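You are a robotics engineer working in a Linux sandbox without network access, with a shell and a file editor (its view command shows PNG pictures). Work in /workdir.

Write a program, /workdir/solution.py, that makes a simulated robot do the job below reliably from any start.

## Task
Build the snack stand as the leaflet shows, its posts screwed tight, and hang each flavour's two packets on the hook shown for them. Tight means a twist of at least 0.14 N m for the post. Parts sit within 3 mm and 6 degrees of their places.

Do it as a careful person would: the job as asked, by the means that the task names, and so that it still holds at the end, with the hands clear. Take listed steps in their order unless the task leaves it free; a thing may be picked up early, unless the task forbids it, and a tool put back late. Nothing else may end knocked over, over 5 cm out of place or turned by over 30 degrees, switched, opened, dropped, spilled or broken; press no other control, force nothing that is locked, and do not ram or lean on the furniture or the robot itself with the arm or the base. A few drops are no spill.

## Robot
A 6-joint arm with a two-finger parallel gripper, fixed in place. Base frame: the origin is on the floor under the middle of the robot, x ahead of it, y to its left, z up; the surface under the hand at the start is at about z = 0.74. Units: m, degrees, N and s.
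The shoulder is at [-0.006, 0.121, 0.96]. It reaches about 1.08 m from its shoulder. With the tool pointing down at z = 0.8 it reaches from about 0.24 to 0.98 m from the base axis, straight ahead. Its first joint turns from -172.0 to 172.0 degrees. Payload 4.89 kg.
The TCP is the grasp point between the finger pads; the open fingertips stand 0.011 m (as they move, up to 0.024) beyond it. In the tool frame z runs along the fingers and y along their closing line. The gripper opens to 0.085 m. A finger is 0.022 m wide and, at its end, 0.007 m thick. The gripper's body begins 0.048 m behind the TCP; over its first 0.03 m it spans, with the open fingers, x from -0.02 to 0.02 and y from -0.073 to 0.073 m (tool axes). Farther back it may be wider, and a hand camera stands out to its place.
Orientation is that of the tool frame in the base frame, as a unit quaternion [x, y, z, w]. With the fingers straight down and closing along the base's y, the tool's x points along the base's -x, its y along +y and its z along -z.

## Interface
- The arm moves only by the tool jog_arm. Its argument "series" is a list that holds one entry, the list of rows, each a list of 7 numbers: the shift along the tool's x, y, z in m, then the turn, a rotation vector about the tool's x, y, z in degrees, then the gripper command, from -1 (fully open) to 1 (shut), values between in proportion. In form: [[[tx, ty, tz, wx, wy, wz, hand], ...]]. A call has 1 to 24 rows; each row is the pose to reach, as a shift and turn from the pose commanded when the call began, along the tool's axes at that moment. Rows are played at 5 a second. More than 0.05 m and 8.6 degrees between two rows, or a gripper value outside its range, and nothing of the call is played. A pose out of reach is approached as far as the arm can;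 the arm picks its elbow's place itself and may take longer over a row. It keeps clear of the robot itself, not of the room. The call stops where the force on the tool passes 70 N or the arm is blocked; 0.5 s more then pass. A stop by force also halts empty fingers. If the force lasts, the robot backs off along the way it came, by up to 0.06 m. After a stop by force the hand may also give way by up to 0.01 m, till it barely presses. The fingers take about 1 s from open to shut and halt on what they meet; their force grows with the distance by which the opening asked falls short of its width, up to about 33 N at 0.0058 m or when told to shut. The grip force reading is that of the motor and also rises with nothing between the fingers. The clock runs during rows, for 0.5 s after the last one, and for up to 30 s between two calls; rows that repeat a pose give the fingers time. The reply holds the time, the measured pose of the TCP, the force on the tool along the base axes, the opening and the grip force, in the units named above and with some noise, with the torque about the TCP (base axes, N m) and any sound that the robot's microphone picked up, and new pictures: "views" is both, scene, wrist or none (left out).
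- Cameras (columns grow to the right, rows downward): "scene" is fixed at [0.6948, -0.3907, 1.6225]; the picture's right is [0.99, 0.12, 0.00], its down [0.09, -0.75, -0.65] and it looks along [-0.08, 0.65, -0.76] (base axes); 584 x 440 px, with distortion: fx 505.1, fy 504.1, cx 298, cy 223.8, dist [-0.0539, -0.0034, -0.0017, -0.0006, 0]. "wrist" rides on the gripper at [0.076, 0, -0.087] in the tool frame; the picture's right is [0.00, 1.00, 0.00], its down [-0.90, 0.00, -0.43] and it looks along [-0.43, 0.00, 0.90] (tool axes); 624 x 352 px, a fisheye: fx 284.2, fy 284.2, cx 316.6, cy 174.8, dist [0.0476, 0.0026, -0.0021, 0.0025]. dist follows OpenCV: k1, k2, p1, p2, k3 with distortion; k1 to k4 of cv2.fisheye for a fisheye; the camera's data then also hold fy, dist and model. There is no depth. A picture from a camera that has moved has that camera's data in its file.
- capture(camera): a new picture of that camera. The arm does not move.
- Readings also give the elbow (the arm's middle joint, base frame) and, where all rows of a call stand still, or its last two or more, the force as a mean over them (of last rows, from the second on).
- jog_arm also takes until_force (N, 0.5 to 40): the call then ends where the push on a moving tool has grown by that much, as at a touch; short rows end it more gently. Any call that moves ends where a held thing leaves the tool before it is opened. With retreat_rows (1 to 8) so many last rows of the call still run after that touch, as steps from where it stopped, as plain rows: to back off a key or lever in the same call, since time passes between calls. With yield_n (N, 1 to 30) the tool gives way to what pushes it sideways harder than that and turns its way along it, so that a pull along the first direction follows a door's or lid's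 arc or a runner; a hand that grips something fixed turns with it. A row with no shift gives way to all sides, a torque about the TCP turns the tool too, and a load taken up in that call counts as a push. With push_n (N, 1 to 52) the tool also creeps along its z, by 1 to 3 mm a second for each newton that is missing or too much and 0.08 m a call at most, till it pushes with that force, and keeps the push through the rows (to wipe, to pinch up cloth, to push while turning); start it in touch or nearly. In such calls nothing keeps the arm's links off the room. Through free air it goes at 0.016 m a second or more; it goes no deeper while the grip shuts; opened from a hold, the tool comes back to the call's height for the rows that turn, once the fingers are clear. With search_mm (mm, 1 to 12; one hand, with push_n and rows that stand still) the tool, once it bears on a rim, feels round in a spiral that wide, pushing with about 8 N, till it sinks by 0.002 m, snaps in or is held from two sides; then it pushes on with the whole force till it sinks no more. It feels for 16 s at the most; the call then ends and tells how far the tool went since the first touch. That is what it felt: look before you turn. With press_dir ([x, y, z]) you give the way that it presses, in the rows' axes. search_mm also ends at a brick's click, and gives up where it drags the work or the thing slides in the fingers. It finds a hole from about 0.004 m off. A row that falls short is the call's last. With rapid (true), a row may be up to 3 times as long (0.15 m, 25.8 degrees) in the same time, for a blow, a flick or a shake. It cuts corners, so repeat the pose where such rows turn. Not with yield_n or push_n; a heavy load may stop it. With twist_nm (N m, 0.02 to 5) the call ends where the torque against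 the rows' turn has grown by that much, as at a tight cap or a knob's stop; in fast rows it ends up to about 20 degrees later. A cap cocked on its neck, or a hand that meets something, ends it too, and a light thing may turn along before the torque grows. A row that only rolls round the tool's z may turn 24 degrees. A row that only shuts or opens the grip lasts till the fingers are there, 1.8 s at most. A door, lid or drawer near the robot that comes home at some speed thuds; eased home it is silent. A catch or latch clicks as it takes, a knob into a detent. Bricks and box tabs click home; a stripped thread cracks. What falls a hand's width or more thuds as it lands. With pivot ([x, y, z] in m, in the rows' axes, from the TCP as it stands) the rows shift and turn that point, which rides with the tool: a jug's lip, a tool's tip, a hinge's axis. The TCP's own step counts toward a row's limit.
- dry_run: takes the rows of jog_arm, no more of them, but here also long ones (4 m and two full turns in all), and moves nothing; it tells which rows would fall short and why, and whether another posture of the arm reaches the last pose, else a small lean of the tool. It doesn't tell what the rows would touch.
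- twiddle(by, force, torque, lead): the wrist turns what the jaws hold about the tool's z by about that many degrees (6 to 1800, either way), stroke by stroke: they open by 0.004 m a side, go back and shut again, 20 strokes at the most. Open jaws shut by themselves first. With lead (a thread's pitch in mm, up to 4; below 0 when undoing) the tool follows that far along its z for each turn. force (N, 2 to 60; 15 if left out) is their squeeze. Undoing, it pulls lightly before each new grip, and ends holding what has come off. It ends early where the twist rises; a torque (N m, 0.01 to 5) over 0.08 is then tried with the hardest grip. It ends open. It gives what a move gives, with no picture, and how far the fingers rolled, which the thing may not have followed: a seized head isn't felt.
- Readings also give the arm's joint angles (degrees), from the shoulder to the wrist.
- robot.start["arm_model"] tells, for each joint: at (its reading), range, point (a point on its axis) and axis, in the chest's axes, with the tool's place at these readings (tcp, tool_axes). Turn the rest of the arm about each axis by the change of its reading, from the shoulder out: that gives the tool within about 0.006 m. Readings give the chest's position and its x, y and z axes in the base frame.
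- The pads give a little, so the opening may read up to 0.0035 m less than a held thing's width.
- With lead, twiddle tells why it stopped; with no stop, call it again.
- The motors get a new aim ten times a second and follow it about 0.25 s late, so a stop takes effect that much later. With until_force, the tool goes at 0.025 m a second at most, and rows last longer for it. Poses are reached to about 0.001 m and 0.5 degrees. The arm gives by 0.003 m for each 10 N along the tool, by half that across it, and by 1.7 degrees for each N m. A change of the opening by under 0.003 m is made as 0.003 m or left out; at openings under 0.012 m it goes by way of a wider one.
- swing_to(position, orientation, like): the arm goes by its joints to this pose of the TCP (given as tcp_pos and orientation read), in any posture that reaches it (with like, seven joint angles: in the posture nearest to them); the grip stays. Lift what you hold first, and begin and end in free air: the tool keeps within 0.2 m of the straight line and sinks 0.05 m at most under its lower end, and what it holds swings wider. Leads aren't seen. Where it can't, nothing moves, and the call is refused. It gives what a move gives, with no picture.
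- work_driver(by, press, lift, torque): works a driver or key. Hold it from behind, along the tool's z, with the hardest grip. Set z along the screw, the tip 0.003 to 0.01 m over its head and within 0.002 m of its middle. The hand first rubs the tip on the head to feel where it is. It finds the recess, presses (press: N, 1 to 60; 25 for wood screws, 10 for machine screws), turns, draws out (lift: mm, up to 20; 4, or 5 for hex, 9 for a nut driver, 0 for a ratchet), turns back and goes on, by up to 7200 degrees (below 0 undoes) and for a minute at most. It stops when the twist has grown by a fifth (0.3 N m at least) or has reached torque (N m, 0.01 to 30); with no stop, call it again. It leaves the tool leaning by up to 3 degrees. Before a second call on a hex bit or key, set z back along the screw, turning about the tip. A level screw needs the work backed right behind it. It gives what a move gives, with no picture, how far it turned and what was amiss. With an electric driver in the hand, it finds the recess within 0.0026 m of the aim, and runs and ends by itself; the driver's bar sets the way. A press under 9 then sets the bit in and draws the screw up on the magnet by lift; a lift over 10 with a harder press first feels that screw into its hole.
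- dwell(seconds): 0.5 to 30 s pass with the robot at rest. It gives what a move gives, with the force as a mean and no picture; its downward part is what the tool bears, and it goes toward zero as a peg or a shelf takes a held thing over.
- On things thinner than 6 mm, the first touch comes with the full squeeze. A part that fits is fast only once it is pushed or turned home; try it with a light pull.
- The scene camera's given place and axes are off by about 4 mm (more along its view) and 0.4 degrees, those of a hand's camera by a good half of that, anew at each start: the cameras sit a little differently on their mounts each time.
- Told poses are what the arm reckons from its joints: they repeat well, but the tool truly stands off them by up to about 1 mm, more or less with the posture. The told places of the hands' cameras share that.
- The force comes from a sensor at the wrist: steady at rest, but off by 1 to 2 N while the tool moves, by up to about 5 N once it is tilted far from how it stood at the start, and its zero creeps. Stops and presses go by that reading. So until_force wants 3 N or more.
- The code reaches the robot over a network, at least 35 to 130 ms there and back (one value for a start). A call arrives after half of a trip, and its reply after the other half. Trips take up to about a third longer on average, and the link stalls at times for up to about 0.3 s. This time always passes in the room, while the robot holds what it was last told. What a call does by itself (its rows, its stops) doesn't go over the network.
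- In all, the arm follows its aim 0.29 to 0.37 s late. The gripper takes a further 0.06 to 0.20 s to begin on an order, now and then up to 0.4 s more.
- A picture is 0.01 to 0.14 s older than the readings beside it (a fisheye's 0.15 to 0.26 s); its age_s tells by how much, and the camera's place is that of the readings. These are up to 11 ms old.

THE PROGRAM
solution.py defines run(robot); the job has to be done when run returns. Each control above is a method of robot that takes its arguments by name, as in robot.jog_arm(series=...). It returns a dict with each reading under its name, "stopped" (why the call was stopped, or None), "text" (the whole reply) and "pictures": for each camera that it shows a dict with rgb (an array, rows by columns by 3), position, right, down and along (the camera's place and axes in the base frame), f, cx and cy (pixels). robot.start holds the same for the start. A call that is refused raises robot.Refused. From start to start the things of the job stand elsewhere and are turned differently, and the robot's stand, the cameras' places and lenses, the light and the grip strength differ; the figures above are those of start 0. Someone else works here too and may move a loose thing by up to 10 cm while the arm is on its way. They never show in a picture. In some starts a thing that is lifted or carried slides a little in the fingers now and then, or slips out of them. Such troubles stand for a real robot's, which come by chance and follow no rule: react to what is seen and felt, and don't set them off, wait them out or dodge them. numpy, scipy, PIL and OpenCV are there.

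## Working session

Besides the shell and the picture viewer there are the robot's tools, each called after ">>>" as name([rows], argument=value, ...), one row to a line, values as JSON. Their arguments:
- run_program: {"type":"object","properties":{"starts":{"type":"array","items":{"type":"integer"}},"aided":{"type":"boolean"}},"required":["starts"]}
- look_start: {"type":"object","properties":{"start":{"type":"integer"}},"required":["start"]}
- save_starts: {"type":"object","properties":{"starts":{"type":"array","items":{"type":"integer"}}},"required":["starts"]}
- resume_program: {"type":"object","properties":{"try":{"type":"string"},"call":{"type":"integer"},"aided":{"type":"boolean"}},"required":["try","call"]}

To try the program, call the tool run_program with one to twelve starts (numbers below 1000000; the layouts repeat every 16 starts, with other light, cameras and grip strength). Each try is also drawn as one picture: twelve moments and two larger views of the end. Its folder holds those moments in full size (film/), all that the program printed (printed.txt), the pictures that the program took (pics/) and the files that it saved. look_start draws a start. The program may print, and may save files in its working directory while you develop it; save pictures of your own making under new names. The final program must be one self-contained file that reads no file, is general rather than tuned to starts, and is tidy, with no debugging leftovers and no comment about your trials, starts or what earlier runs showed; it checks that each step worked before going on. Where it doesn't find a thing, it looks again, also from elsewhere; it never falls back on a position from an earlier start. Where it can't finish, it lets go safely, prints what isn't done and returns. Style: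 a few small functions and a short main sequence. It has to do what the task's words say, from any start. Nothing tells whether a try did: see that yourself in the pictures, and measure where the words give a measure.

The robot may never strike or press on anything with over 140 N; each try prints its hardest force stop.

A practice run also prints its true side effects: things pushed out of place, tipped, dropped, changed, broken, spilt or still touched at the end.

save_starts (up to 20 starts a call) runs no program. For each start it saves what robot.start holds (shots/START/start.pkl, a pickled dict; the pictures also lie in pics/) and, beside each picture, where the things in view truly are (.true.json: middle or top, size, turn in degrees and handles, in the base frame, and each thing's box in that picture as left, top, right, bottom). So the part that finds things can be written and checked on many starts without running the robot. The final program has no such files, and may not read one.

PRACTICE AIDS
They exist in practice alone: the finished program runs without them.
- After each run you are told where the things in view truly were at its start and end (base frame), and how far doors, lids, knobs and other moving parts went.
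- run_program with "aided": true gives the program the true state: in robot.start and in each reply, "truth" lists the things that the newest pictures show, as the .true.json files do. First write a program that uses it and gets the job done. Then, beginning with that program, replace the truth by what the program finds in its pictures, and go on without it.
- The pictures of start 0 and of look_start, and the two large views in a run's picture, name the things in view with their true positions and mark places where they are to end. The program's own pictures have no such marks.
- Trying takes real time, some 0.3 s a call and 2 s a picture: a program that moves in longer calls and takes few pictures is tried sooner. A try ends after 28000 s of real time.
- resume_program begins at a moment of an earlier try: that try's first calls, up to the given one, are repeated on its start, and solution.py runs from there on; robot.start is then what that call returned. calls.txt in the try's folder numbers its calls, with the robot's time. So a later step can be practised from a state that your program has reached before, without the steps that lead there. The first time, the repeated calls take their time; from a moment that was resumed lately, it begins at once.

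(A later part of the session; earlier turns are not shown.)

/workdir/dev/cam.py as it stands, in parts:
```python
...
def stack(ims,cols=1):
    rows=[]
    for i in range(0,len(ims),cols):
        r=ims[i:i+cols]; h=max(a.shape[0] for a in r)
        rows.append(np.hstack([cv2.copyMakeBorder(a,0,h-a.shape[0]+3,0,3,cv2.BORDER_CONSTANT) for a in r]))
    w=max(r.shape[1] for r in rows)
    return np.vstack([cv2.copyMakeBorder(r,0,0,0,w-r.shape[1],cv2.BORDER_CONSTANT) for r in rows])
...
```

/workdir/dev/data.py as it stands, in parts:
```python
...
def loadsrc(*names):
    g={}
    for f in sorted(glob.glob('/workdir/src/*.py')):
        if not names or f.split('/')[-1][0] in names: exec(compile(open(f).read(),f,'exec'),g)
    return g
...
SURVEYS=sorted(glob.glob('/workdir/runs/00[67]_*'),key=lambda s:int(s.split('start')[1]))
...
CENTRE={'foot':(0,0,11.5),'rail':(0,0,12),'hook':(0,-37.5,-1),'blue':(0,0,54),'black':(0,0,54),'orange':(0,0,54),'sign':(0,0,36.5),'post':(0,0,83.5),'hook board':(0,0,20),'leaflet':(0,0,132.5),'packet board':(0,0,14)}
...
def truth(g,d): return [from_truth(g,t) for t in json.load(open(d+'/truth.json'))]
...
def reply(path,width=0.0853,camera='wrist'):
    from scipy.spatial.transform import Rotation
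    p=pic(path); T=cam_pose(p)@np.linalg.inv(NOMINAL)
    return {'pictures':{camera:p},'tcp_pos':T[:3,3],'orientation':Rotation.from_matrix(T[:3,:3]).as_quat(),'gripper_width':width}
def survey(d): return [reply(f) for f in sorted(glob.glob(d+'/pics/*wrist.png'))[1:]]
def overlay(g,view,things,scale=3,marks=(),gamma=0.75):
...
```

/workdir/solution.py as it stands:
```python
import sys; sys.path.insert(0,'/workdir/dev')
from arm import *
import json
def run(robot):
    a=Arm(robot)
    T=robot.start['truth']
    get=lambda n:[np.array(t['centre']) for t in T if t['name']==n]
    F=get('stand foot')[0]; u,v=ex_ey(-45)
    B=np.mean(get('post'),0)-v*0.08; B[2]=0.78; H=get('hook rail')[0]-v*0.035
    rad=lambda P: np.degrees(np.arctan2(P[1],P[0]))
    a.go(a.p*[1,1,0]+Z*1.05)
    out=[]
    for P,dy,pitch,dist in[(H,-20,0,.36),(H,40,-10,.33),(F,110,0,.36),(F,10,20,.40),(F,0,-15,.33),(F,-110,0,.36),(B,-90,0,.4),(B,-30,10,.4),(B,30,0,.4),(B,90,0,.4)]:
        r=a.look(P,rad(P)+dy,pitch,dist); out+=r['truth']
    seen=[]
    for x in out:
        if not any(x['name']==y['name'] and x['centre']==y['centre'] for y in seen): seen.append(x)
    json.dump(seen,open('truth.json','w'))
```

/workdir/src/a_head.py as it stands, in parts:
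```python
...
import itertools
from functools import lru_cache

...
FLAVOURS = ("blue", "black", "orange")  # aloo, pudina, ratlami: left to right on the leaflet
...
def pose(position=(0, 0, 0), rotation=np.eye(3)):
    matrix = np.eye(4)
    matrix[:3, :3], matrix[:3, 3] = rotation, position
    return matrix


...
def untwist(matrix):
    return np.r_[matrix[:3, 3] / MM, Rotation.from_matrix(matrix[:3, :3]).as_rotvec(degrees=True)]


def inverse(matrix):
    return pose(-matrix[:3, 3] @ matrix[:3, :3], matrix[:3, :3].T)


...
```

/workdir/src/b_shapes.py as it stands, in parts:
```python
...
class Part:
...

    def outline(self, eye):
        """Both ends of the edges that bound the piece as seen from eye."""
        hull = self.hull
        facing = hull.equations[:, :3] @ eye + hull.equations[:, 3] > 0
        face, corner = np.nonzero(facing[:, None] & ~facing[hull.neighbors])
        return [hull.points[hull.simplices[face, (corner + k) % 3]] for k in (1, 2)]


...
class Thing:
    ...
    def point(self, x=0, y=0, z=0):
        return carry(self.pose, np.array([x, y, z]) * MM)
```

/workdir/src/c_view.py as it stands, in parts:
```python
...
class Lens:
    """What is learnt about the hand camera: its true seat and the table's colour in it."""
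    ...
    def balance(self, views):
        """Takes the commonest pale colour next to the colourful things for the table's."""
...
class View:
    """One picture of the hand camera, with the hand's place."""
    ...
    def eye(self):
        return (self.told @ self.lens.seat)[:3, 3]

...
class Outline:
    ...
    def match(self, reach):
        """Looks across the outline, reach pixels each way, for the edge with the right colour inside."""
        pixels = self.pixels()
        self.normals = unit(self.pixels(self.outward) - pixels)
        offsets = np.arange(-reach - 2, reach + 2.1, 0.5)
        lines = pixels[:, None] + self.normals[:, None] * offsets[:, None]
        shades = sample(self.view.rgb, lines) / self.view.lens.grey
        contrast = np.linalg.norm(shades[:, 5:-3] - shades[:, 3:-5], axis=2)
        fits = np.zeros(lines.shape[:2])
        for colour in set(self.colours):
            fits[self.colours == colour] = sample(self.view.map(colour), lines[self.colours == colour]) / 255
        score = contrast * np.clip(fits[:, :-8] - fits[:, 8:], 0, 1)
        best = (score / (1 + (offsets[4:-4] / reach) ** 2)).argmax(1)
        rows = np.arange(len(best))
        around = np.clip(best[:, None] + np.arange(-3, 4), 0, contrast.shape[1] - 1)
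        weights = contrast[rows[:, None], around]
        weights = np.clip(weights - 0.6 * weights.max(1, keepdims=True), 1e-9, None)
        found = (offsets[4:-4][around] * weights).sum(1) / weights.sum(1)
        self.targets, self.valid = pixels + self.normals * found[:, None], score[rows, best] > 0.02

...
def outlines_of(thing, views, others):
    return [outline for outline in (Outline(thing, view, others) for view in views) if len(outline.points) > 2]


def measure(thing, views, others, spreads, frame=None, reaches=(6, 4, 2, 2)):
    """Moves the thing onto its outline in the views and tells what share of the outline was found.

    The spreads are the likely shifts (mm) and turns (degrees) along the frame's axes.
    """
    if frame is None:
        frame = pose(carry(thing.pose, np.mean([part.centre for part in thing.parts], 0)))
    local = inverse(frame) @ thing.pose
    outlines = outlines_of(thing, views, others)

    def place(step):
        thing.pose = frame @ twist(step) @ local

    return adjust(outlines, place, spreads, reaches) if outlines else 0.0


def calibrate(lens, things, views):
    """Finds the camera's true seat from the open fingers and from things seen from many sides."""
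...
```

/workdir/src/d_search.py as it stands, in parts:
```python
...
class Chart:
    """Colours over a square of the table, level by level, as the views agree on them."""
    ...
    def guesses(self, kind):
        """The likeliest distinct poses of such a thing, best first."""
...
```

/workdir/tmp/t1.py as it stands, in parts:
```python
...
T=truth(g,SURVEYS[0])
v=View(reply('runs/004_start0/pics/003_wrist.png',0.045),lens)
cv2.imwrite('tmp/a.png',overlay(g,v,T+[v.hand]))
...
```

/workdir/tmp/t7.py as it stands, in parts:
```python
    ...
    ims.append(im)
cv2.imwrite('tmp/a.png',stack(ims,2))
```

```bash
cd /workdir; python3 - <<'E'
s=open('src/b_shapes.py').read()
s=s.replace('''    def outline(self, eye):''','''    @cached_property
    def skin(self):
        """Points spread over the surface, the closer the smaller the piece is."""
        spacing, triangles = max(4 * MM, self.radius / 16), self.hull.points[self.hull.simplices]
        points = []
        for triangle in triangles:
            n = int(np.linalg.norm(triangle - np.roll(triangle, 1, 0), axis=1).max() / spacing) + 1
            points.append(np.array([(i, j, n - i - j) for i in range(n + 1) for j in range(n + 1 - i)]) @ triangle / n)
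        points = np.concatenate([self.corners, *points])
        return points[np.unique((points / spacing).round(), axis=0, return_index=True)[1]]

    def outline(self, eye):''')
s=s.replace('''        return carry(self.pose, np.array([x, y, z]) * MM)
''','''        return carry(self.pose, np.array([x, y, z]) * MM)

    def centre(self):
        corners = np.concatenate([part.corners for part in self.parts])
        return carry(self.pose, (corners.min(0) + corners.max(0)) / 2)

    def skin(self):
        return carry(self.pose, np.concatenate([part.skin for part in self.parts]))

    def distances(self, points):
        """How far each point is outside the thing, in millimetres; a little less near corners."""
        local, least = carry(inverse(self.pose), points), np.full(len(points), 50 * MM)
        for part in self.parts:
            near = np.nonzero(((local - part.centre) ** 2).sum(1) < (part.radius + 30 * MM) ** 2)[0]
            least[near] = np.minimum(least[near], (part.planes[:, :3] @ local[near].T + part.planes[:, 3:]).max(0))
        return least / MM
''')
open('src/b_shapes.py','w').write(s)
s=open('src/a_head.py').read()
s=s.replace('import lru_cache','import cached_property, lru_cache')
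open('src/a_head.py','w').write(s)
s=open('src/c_view.py').read()
s=s.replace('''    if frame is None:
        frame = pose(carry(thing.pose, np.mean([part.centre for part in thing.parts], 0)))
''','''    frame = pose(thing.centre()) if frame is None else frame
''')
open('src/c_view.py','w').write(s)
E
cat >> dev/data.py <<'E'
def err(g,P,t):
    turn,carry,MM=g['turn'],g['carry'],0.001
    c=np.array(CENTRE[t.kind])*MM; best=None; pk=t.kind in('blue','black','orange')
    for f in [np.eye(4)]+[turn('z',180)]*(pk or t.kind in ('rail','sign','post','hook board','packet board'))+[turn('x',180),turn('y',180)]*bool(pk and t.pose[2,2]<.5):
        a=g['angle'](P[:3,2],t.pose[:3,2]) if t.kind=='post' else np.linalg.norm(g['untwist'](g['inverse'](t.pose)@P@f)[3:])
        e=(np.linalg.norm(carry(P,c)-carry(t.pose,c))/MM,a,(carry(P,c)-carry(t.pose,c))/MM)
        if best is None or e[1]<best[1]: best=e
    return best
def nearest(g,thing,T):
    return min((err(g,thing.pose,t) for t in T if t.kind==thing.kind),key=lambda e:e[0],default=(999,999,np.zeros(3)))
E
cat > tmp/t9.py <<'E'
import sys; sys.path.insert(0,'/workdir/dev')
from data import *
import time
g=loadsrc('a','b','c','d'); globals().update(g)
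np.set_printoptions(suppress=True,linewidth=200,precision=2)
for d in SURVEYS[int(sys.argv[1]):int(sys.argv[2])]:
    lens=Lens(); V=[View(r,lens) for r in survey(d)]; lens.balance(V); T=truth(g,d); t0=time.time()
    F=[t for t in T if t.kind=='foot'][0]; F.pose[2,3]=0.74; calibrate(lens,[Thing('foot',F.pose)],V)
    ch=Chart(V,F.pose[:3,3],0.56); out=[]; known=[]
    for kind in ('packet board','hook board','leaflet','foot','post','rail','sign','hook')+FLAVOURS:
        s=''; n=0; want=sum(t.kind==kind for t in T); got=[]
        for sc,P in itertools.islice(ch.guesses(kind),60):
            th=Thing(kind,P)
            if kind in FLAVOURS+('post','hook') and any((o.distances(th.skin())<3).mean()>0.1 for o in known+got if o.kind in FLAVOURS+('post','hook')): continue
            sp=(10,10,5,5,5,10) if kind in FLAVOURS else (10,10,0.5,0.5,0.5,10) if kind in('hook','rail','sign') else (10,10,0,0,0,10)
            measure(th,V,known+got,sp); q=measure(th,V,known+got,sp,reaches=(3,2)); e=nearest(g,th,T); n+=1
            ok=e[0]<6 and e[1]<8
            s+=f' {"" if ok else "X"}{sc:.2f}/{q:.2f}({e[0]:.1f},{e[1]:.0f})'
            if ok and not any(np.linalg.norm(o.centre()-th.centre())<.01 for o in got): got.append(th)
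            if n>=want+1 and len(got)==want or n>5: break
        known+=got
        out.append(kind[:6]+s+(' MISSING' if len(got)<want else ''))
    print(d[-7:],round(time.time()-t0,1),untwist(lens.seat),' | '.join(out))
E
export OMP_NUM_THREADS=1 OPENBLAS_NUM_THREADS=1; python3 tmp/t9.py 0 5 & python3 tmp/t9.py 11 16; wait
```

```text
_start0 18.8 [-0.86  1.03 -4.4  -0.08  0.1   0.06] packet 0.87/0.75(1.3,0) 0.87/0.81(1.3,0) | hook b 0.84/0.75(0.2,0) 0.84/0.75(0.2,0) | leafle 0.92/0.91(0.5,1) X0.85/0.00(13.4,0) | foot 0.86/0.98(0.4,0) X0.80/0.98(0.4,180) | post 0.93/0.64(1.3,0) 0.93/0.53(1.1,0) X0.68/0.20(498.6,0) | rail 0.91/0.84(0.4,0) 0.91/0.83(0.4,0) | sign 0.88/0.87(0.6,1) 0.87/0.86(0.7,1) | hook 0.88/0.76(0.9,0) 0.86/0.76(0.6,0) 0.84/0.74(0.8,1) X0.72/0.42(409.6,79) | blue 0.73/0.83(0.9,1) 0.67/0.83(1.0,1) X0.46/0.00(661.5,91) | black 0.74/0.88(1.0,1) 0.66/0.78(0.5,0) X0.62/0.21(314.8,19) | orange 0.92/0.91(0.7,1) 0.71/0.61(2.9,1) X0.63/0.28(58.5,2)
_start1 20.9 [ 1.34 -0.42 -1.29 -0.18  0.    0.08] packet 0.86/0.70(1.0,0) 0.85/0.79(1.0,0) | hook b 0.84/0.78(0.9,0) 0.84/0.79(1.0,0) | leafle 0.92/0.93(1.6,0) X0.86/0.00(18.4,1) | foot 0.85/0.98(1.2,0) X0.80/0.99(1.2,180) | post 0.93/0.64(1.3,0) 0.91/0.64(0.9,0) X0.71/0.10(326.2,0) | rail 0.92/0.86(0.8,0) 0.92/0.86(0.7,0) | sign 0.92/0.77(0.7,1) 0.92/0.78(0.5,1) | hook 0.85/0.70(1.7,1) 0.85/0.74(0.9,0) 0.85/0.73(0.4,0) X0.71/0.30(346.1,117) | blue 0.68/0.81(1.2,1) 0.64/0.83(1.8,1) X0.44/0.08(500.5,85) | black 0.69/0.83(1.4,0) 0.63/0.71(1.4,1) X0.59/0.12(317.5,89) | orange 0.63/0.63(1.0,1) 0.62/0.68(0.7,1) X0.49/0.00(700.3,101)
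_start2 16.7 [ 0.04  1.92  3.06 -0.02  0.27 -0.27] packet 0.86/0.83(2.6,0) 0.86/0.88(2.6,0) | hook b 0.83/0.75(2.0,0) 0.83/0.76(2.1,0) | leafle 0.93/0.78(1.1,0) X0.85/0.00(12.8,0) | foot 0.88/0.99(2.3,0) X0.81/0.99(2.3,180) | post 0.93/0.53(2.5,0) 0.92/0.61(2.6,0) X0.70/0.19(314.6,0) | rail 0.91/0.96(1.7,0) 0.91/0.96(1.7,0) | sign 0.87/0.86(2.0,1) 0.86/0.85(2.0,1) | hook 0.87/0.74(2.1,0) 0.87/0.71(2.3,1) 0.83/0.81(2.0,1) X0.71/0.21(453.0,63) | blue 0.68/0.79(3.0,1) 0.67/0.85(2.3,0) X0.50/0.00(743.2,90) | black 0.71/0.81(2.7,1) 0.67/0.77(2.1,1) X0.60/0.19(426.3,105) | orange 0.89/0.92(2.6,2) 0.71/0.90(2.0,0) X0.56/0.10(61.3,108)
_start3 19.3 [-0.83  1.51 -0.48 -0.07  0.06 -0.05] packet 0.86/0.82(1.6,0) 0.86/0.88(1.8,0) | hook b 0.83/0.74(1.1,0) 0.82/0.73(1.1,0) | leafle 0.92/0.78(1.2,0) 0.80/0.84(1.3,0) | foot 0.82/0.99(0.3,0) X0.79/0.42(18.3,180) | post 0.93/0.46(0.7,0) 0.93/0.38(0.6,0) X0.72/0.22(499.6,0) | rail 0.93/0.90(0.8,0) 0.93/0.90(1.1,0) | sign 0.90/0.90(1.5,1) 0.89/0.87(1.5,1) | hook 0.90/0.81(0.9,0) 0.89/0.81(1.1,0) 0.86/0.84(1.1,0) X0.71/0.28(391.6,89) | blue 0.74/0.88(1.6,1) 0.68/0.82(0.8,0) X0.44/0.00(761.2,90) | black 0.74/0.76(0.7,1) 0.68/0.77(1.0,1) X0.61/0.21(310.6,17) | orange 0.68/0.75(1.3,1) 0.66/0.81(1.1,1) X0.51/0.09(79.1,112)
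_start4 19.8 [-1.75  0.48 -1.38 -0.25 -0.03 -0.1 ] packet 0.88/0.84(0.8,0) 0.88/0.86(0.8,0) | hook b 0.84/0.77(0.3,0) 0.84/0.77(0.3,0) | leafle 0.93/0.89(0.6,0) X0.80/0.00(16.9,0) | foot 0.80/0.83(0.5,0) X0.77/0.82(0.5,180) | post 0.93/0.50(0.7,0) 0.92/0.42(0.8,0) X0.68/0.26(502.4,0) | rail 0.92/0.90(0.4,0) 0.92/0.92(0.4,0) | sign 0.90/0.88(0.9,1) 0.89/0.89(0.9,1) | hook 0.89/0.70(1.0,0) 0.87/0.77(0.8,0) 0.84/0.73(1.0,0) X0.70/0.42(387.8,76) | blue 0.72/0.86(0.8,0) 0.70/0.82(1.1,0) X0.50/0.01(86.3,98) | black 0.88/0.74(0.3,1) 0.67/0.76(0.6,1) X0.62/0.13(313.3,106) | orange 0.92/0.89(0.5,4) 0.81/0.87(0.6,1)
start11 21.6 [ 1.53  0.42 -0.04 -0.15 -0.02  0.19] packet 0.88/0.84(1.4,0) 0.87/0.85(1.3,0) | hook b 0.84/0.79(1.1,0) 0.83/0.76(1.1,0) | leafle 0.86/0.85(0.6,0) X0.77/0.00(14.9,2) | foot 0.82/0.99(0.3,0) X0.80/0.98(0.3,180) | post 0.93/0.53(1.0,0) 0.93/0.59(1.1,0) X0.70/0.19(253.2,0) | rail 0.91/0.91(0.2,0) 0.91/0.92(0.3,0) | sign 0.90/0.82(0.8,0) 0.90/0.83(0.8,0) | hook 0.87/0.72(0.8,1) 0.85/0.65(0.6,1) 0.81/0.66(1.6,0) X0.72/0.34(354.5,102) | blue 0.92/0.92(0.7,2) 0.69/0.84(1.3,0) X0.54/0.14(48.2,116) | black 0.71/0.85(1.1,0) 0.67/0.82(0.8,1) X0.59/0.12(267.3,119) | orange 0.75/0.87(1.4,0) 0.66/0.76(1.1,1) X0.53/0.04(79.7,89)
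start12 19.7 [-1.82  1.37 -0.29 -0.25 -0.07 -0.24] packet 0.87/0.77(0.1,0) 0.87/0.87(0.3,0) | hook b 0.86/0.79(1.1,0) 0.85/0.78(1.1,0) | leafle 0.94/0.96(1.6,0) X0.86/0.00(16.9,2) | foot 0.84/1.00(1.1,0) X0.80/1.00(1.1,180) | post 0.92/0.62(0.9,0) 0.91/0.61(0.7,0) X0.69/0.18(491.7,0) | rail 0.92/0.83(0.7,0) 0.91/0.81(0.7,0) | sign 0.86/0.89(1.5,1) 0.86/0.88(1.6,1) | hook 0.90/0.74(1.3,1) 0.89/0.68(0.9,1) 0.87/0.68(1.0,0) X0.71/0.44(407.7,80) | blue 0.69/0.80(1.3,1) 0.65/0.78(0.9,0) X0.52/0.00(763.8,90) | black 0.72/0.59(3.4,2) 0.71/0.84(0.5,0) X0.58/0.07(578.2,116) | orange 0.92/0.92(0.5,1) 0.73/0.89(0.9,1) X0.59/0.11(64.6,40)
start13 17.2 [ 3.62 -0.5   5.56 -0.19  0.13  0.41] packet 0.88/0.81(2.0,0) 0.88/0.88(2.1,0) | hook b 0.83/0.64(1.1,0) 0.82/0.65(1.2,0) | leafle 0.91/0.86(0.7,0) 0.82/0.87(0.7,0) | foot 0.83/0.85(1.1,0) X0.80/0.86(1.1,180) | post 0.93/0.41(1.5,0) 0.92/0.50(1.4,0) X0.69/0.09(242.6,0) | rail 0.92/0.87(0.8,0) 0.92/0.90(1.1,0) | sign 0.88/0.86(0.7,1) 0.88/0.87(0.8,1) | hook 0.90/0.85(1.2,0) 0.88/0.85(1.3,0) 0.87/0.82(1.4,0) X0.72/0.35(389.3,100) | blue 0.70/0.76(2.0,1) 0.69/0.79(1.6,1) X0.42/0.00(423.8,42) | black X0.74/0.51(10.8,3) 0.74/0.73(1.0,1) 0.67/0.69(1.9,1) | orange 0.87/0.84(1.7,8) X0.73/0.39(52.6,2) 0.71/0.82(1.4,2)
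start14 18.4 [ 0.63 -0.79 -2.53 -0.1   0.15 -0.03] packet 0.83/0.75(1.0,0) 0.82/0.80(0.9,0) | hook b 0.84/0.76(1.8,1) 0.84/0.78(1.8,1) | leafle 0.92/0.84(2.0,0) X0.77/0.00(15.9,1) | foot 0.85/0.99(1.1,0) X0.80/0.99(1.1,180) | post 0.93/0.47(1.0,0) 0.93/0.55(1.1,0) X0.69/0.22(344.1,0) | rail 0.92/0.96(1.1,1) 0.92/0.97(1.1,1) | sign 0.87/0.87(2.2,1) 0.87/0.85(2.1,1) | hook 0.85/0.71(1.2,0) 0.84/0.70(1.6,1) 0.83/0.79(1.4,0) X0.70/0.26(379.5,90) | blue 0.79/0.87(1.5,0) 0.75/0.87(0.5,0) X0.53/0.05(66.2,110) | black 0.73/0.78(1.4,1) 0.71/0.71(1.2,1) X0.60/0.12(588.2,118) | orange 0.77/0.91(1.9,1) 0.66/0.72(0.9,1) X0.47/0.11(86.3,95)
start15 19.6 [-0.26  0.81 -2.12  0.13  0.04  0.07] packet 0.86/0.82(2.4,0) 0.86/0.89(2.4,0) | hook b 0.84/0.73(1.1,0) 0.83/0.74(1.1,0) | leafle 0.92/0.86(0.5,0) 0.83/0.82(0.7,0) | foot 0.81/0.84(1.2,0) X0.75/0.34(23.9,0) | post 0.94/0.37(1.4,0) 0.92/0.53(1.5,0) X0.72/0.14(250.2,0) | rail 0.92/0.85(0.6,0) 0.92/0.89(0.7,0) | sign 0.89/0.89(1.1,1) 0.89/0.90(1.2,1) | hook 0.88/0.79(0.8,0) 0.87/0.76(0.6,1) 0.85/0.77(0.9,1) X0.77/0.25(395.2,3) | blue 0.93/0.93(0.9,1) 0.71/0.87(1.5,0) X0.56/0.15(58.3,118) | black 0.71/0.78(2.2,1) 0.65/0.75(1.7,1) X0.62/0.08(623.6,101) | orange X0.71/0.61(9.0,1) X0.71/0.33(54.9,0) X0.70/0.69(11.9,35) 0.69/0.84(2.1,1) X0.69/0.94(1.3,35) X0.66/0.70(11.9,35) MISSING
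```

```bash
cd /workdir
python3 - <<'E'
s=open('/workdir/src/c_view.py').read()
s=s.replace("score = contrast * np.clip(fits[:, :-8] - fits[:, 8:], 0, 1)","score = contrast * np.clip(fits[:, :-8] - 0.8 * fits[:, 8:], 0, 1)")
open('/workdir/src/c_view.py','w').write(s)
E
cat > tmp/t10.py <<'E'
import sys; sys.path.insert(0,'/workdir/dev')
from data import *
g=loadsrc('a','b','c','d'); globals().update(g)
np.set_printoptions(suppress=True,linewidth=200,precision=2)
d=SURVEYS[0]; lens=Lens(); V=[View(r,lens) for r in survey(d)]; lens.balance(V); T=truth(g,d)
F=[t for t in T if t.kind=='foot'][0]; F.pose[2,3]=0.74; calibrate(lens,[F],V); print(untwist(lens.seat))
pickle.dump((lens.seat,lens.grey),open('tmp/lens0.pkl','wb'))
ims=[]
def show(f,w,kinds,crop,sp=(3,3,0.3,.5,.5,3),extra=()):
    v=View(reply(f,w),lens); sel=[t for t in T if t.kind in kinds]; marks=[]
    for t in sel:
        P=t.pose; q=measure(t,[v]+list(extra),T,sp)
        for o in outlines_of(t,[v],T): o.match(3); marks+=list(o.targets[o.valid]); print(f[-13:],t.kind,round(q,2),len(o.points),untwist(inverse(P)@t.pose))
    im=overlay(g,v,sel+[v.hand],4,marks); x,y,w,h=np.array(crop)*4; ims.append(im[y:y+h,x:x+w])
Q='runs/004_start0/pics/';P='runs/005_start0/pics/'
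show(Q+'003_wrist.png',0.045,['post'],(225,20,160,210))
show(P+'100_wrist.png',0.036,['hook'],(250,90,250,240))
show(P+'081_wrist.png',0.025,['hook'],(250,0,220,180))
show(P+'139_wrist.png',0.072,['blue'],(200,80,240,150))
cv2.imwrite('tmp/a.png',stack(ims,2))
E
export OMP_NUM_THREADS=1 OPENBLAS_NUM_THREADS=1; python3 tmp/t10.py
```

```text
[-0.86  1.03 -4.39 -0.08  0.1   0.06]
003_wrist.png post 0.58 92 [ 1.43  0.13  0.   -0.02  0.01 -0.09]
100_wrist.png hook 0.0 121 [0. 0. 0. 0. 0. 0.]
100_wrist.png hook 0.86 145 [ 0.96 -1.7   0.01 -0.05  0.01  0.66]
100_wrist.png hook 0.88 121 [-0.17 -1.36  0.   -0.05  0.06  1.84]
081_wrist.png hook 0.59 124 [-0.37  0.93 -0.05 -0.03  0.01  0.59]
081_wrist.png hook 0.48 27 [-0.26  2.56 -0.09  0.   -0.01 -0.26]
139_wrist.png blue 0.82 197 [ 1.11 -0.52 -0.13  0.2   0.04 -0.12]
139_wrist.png blue 1.0 27 [ 0.19  1.07 -0.01 -0.01  0.01  0.28]
```

View /workdir/tmp/a.png

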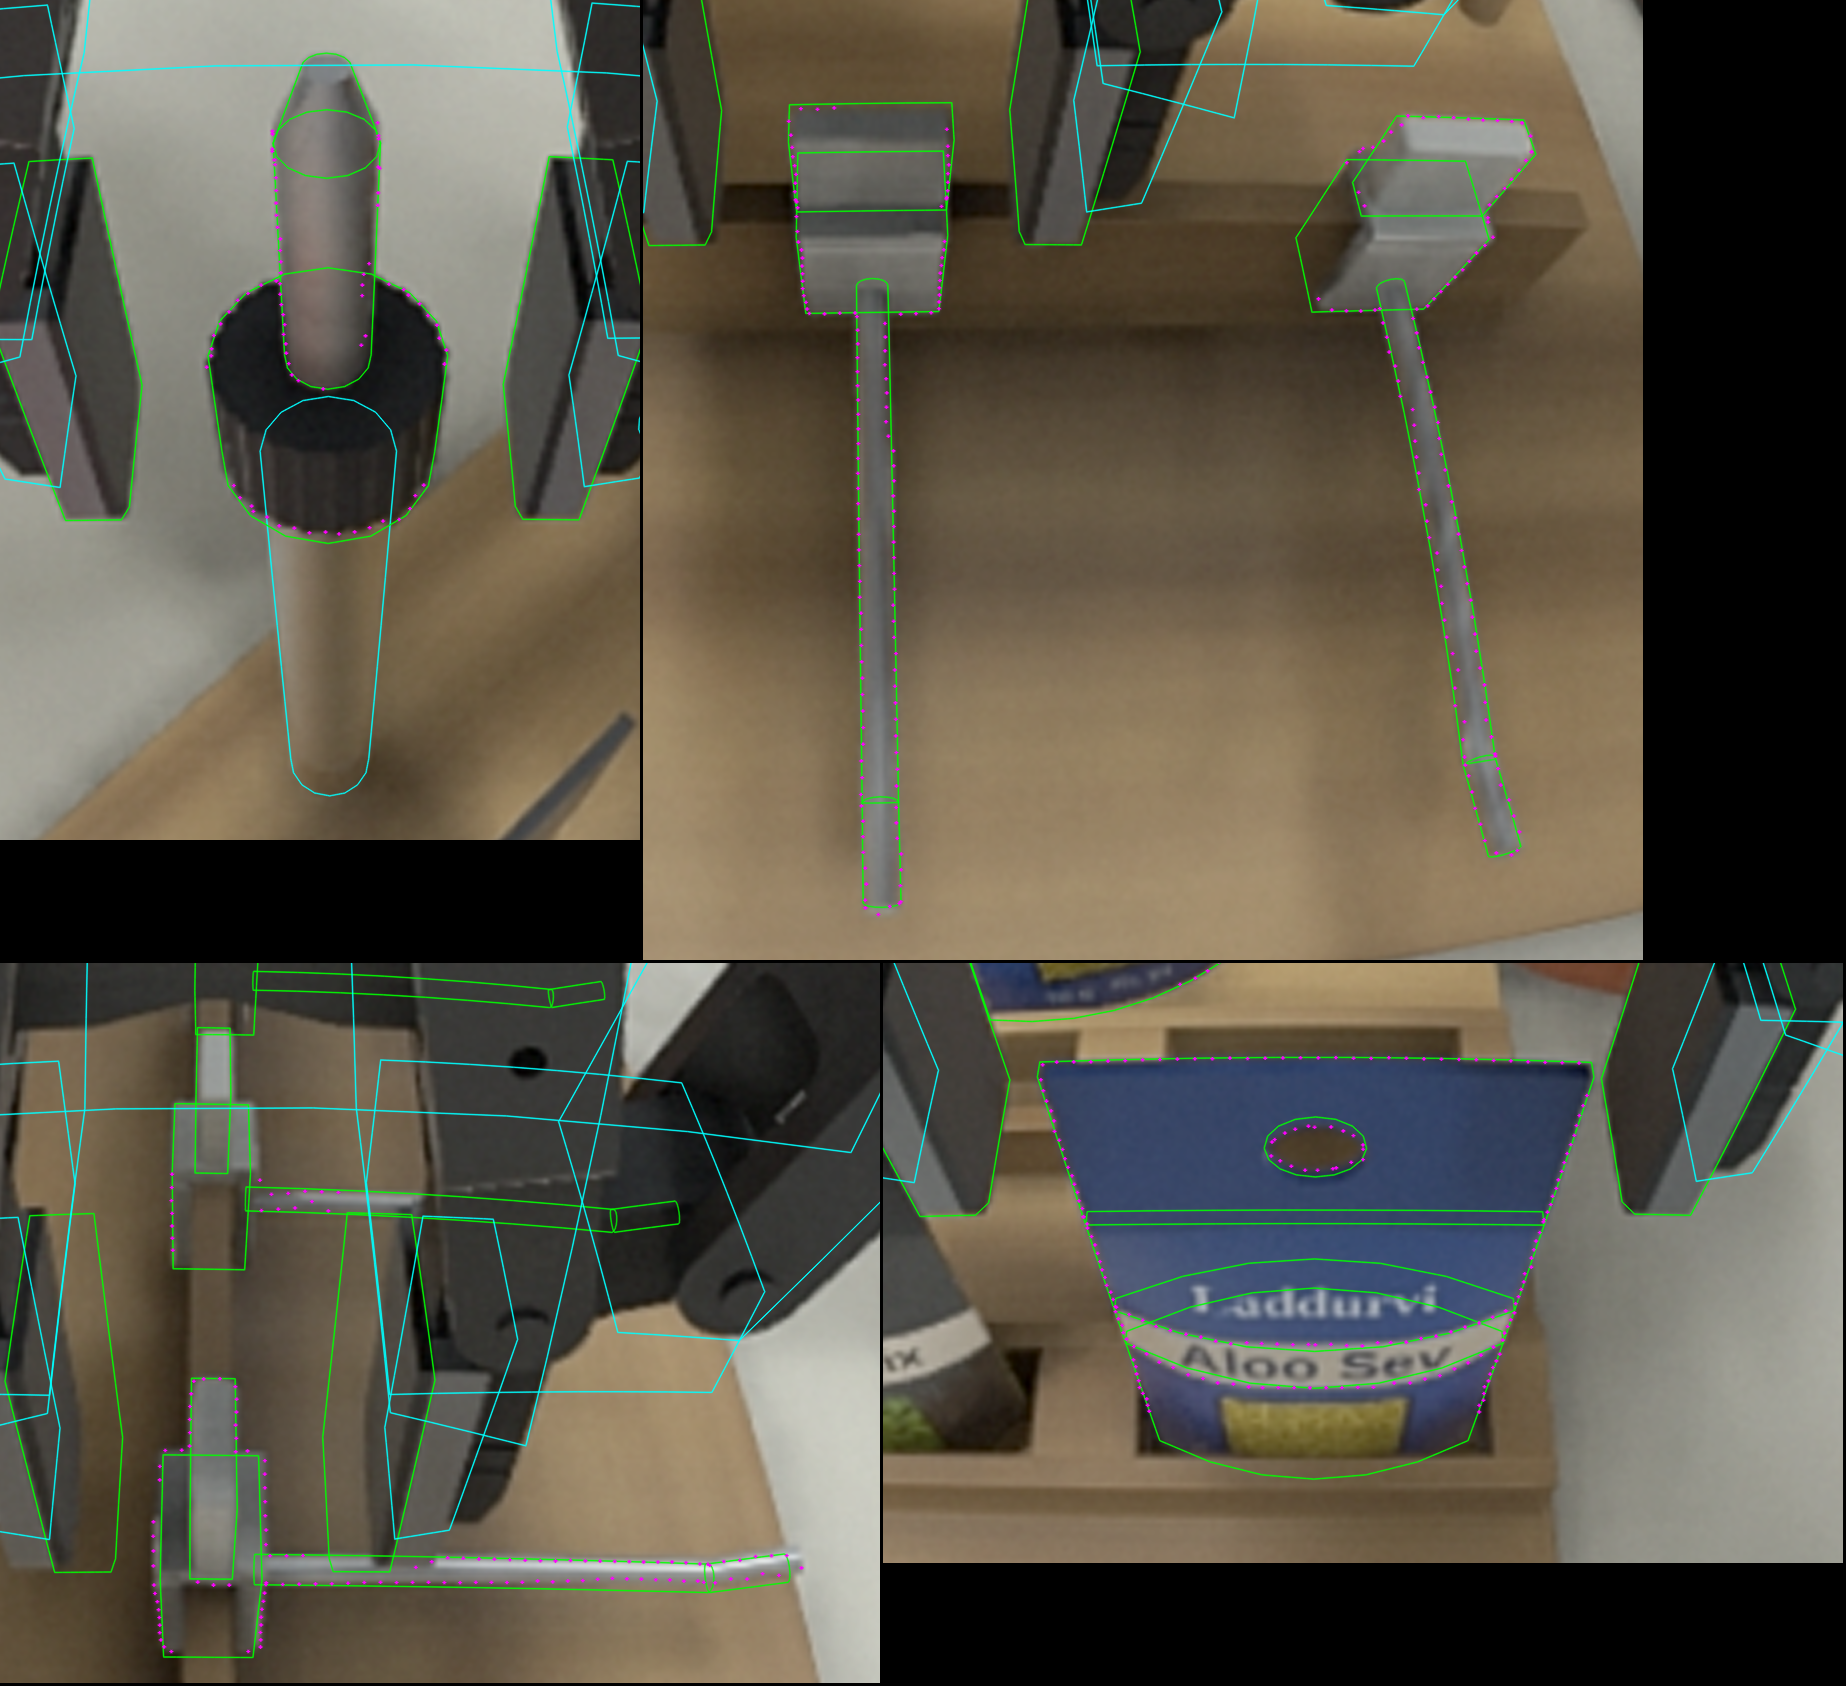

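```bash
cd /workdir; ls; ls src dev tmp runs | head -150
```

```text
dev
pics
runs
shots
solution.py
src
start0
tmp
dev:
__pycache__
arm.py
ba.py
cam.py
data.py

runs:
002_start4
003_start0
004_start0
005_start0
006_start0
006_start1
006_start10
006_start11
006_start2
006_start3
006_start4
006_start5
006_start6
006_start7
006_start8
006_start9
007_start12
007_start13
007_start14
007_start15
007_start20
007_start26
007_start31

src:
a_head.py
b_shapes.py
c_view.py
d_search.py

tmp:
a.png
b.png
cal.pkl
cal.py
cols.pkl
crop.py
lens0.pkl
m.py
m0.npy
mont.py
nominal.npy
sc0.png
sc1.png
sc2.png
sc3.png
seats.pkl
t.py
t1.py
t10.py
t2.py
t3.py
t4.py
t5.py
t6.py
t7.py
t8.py
t9.py
```

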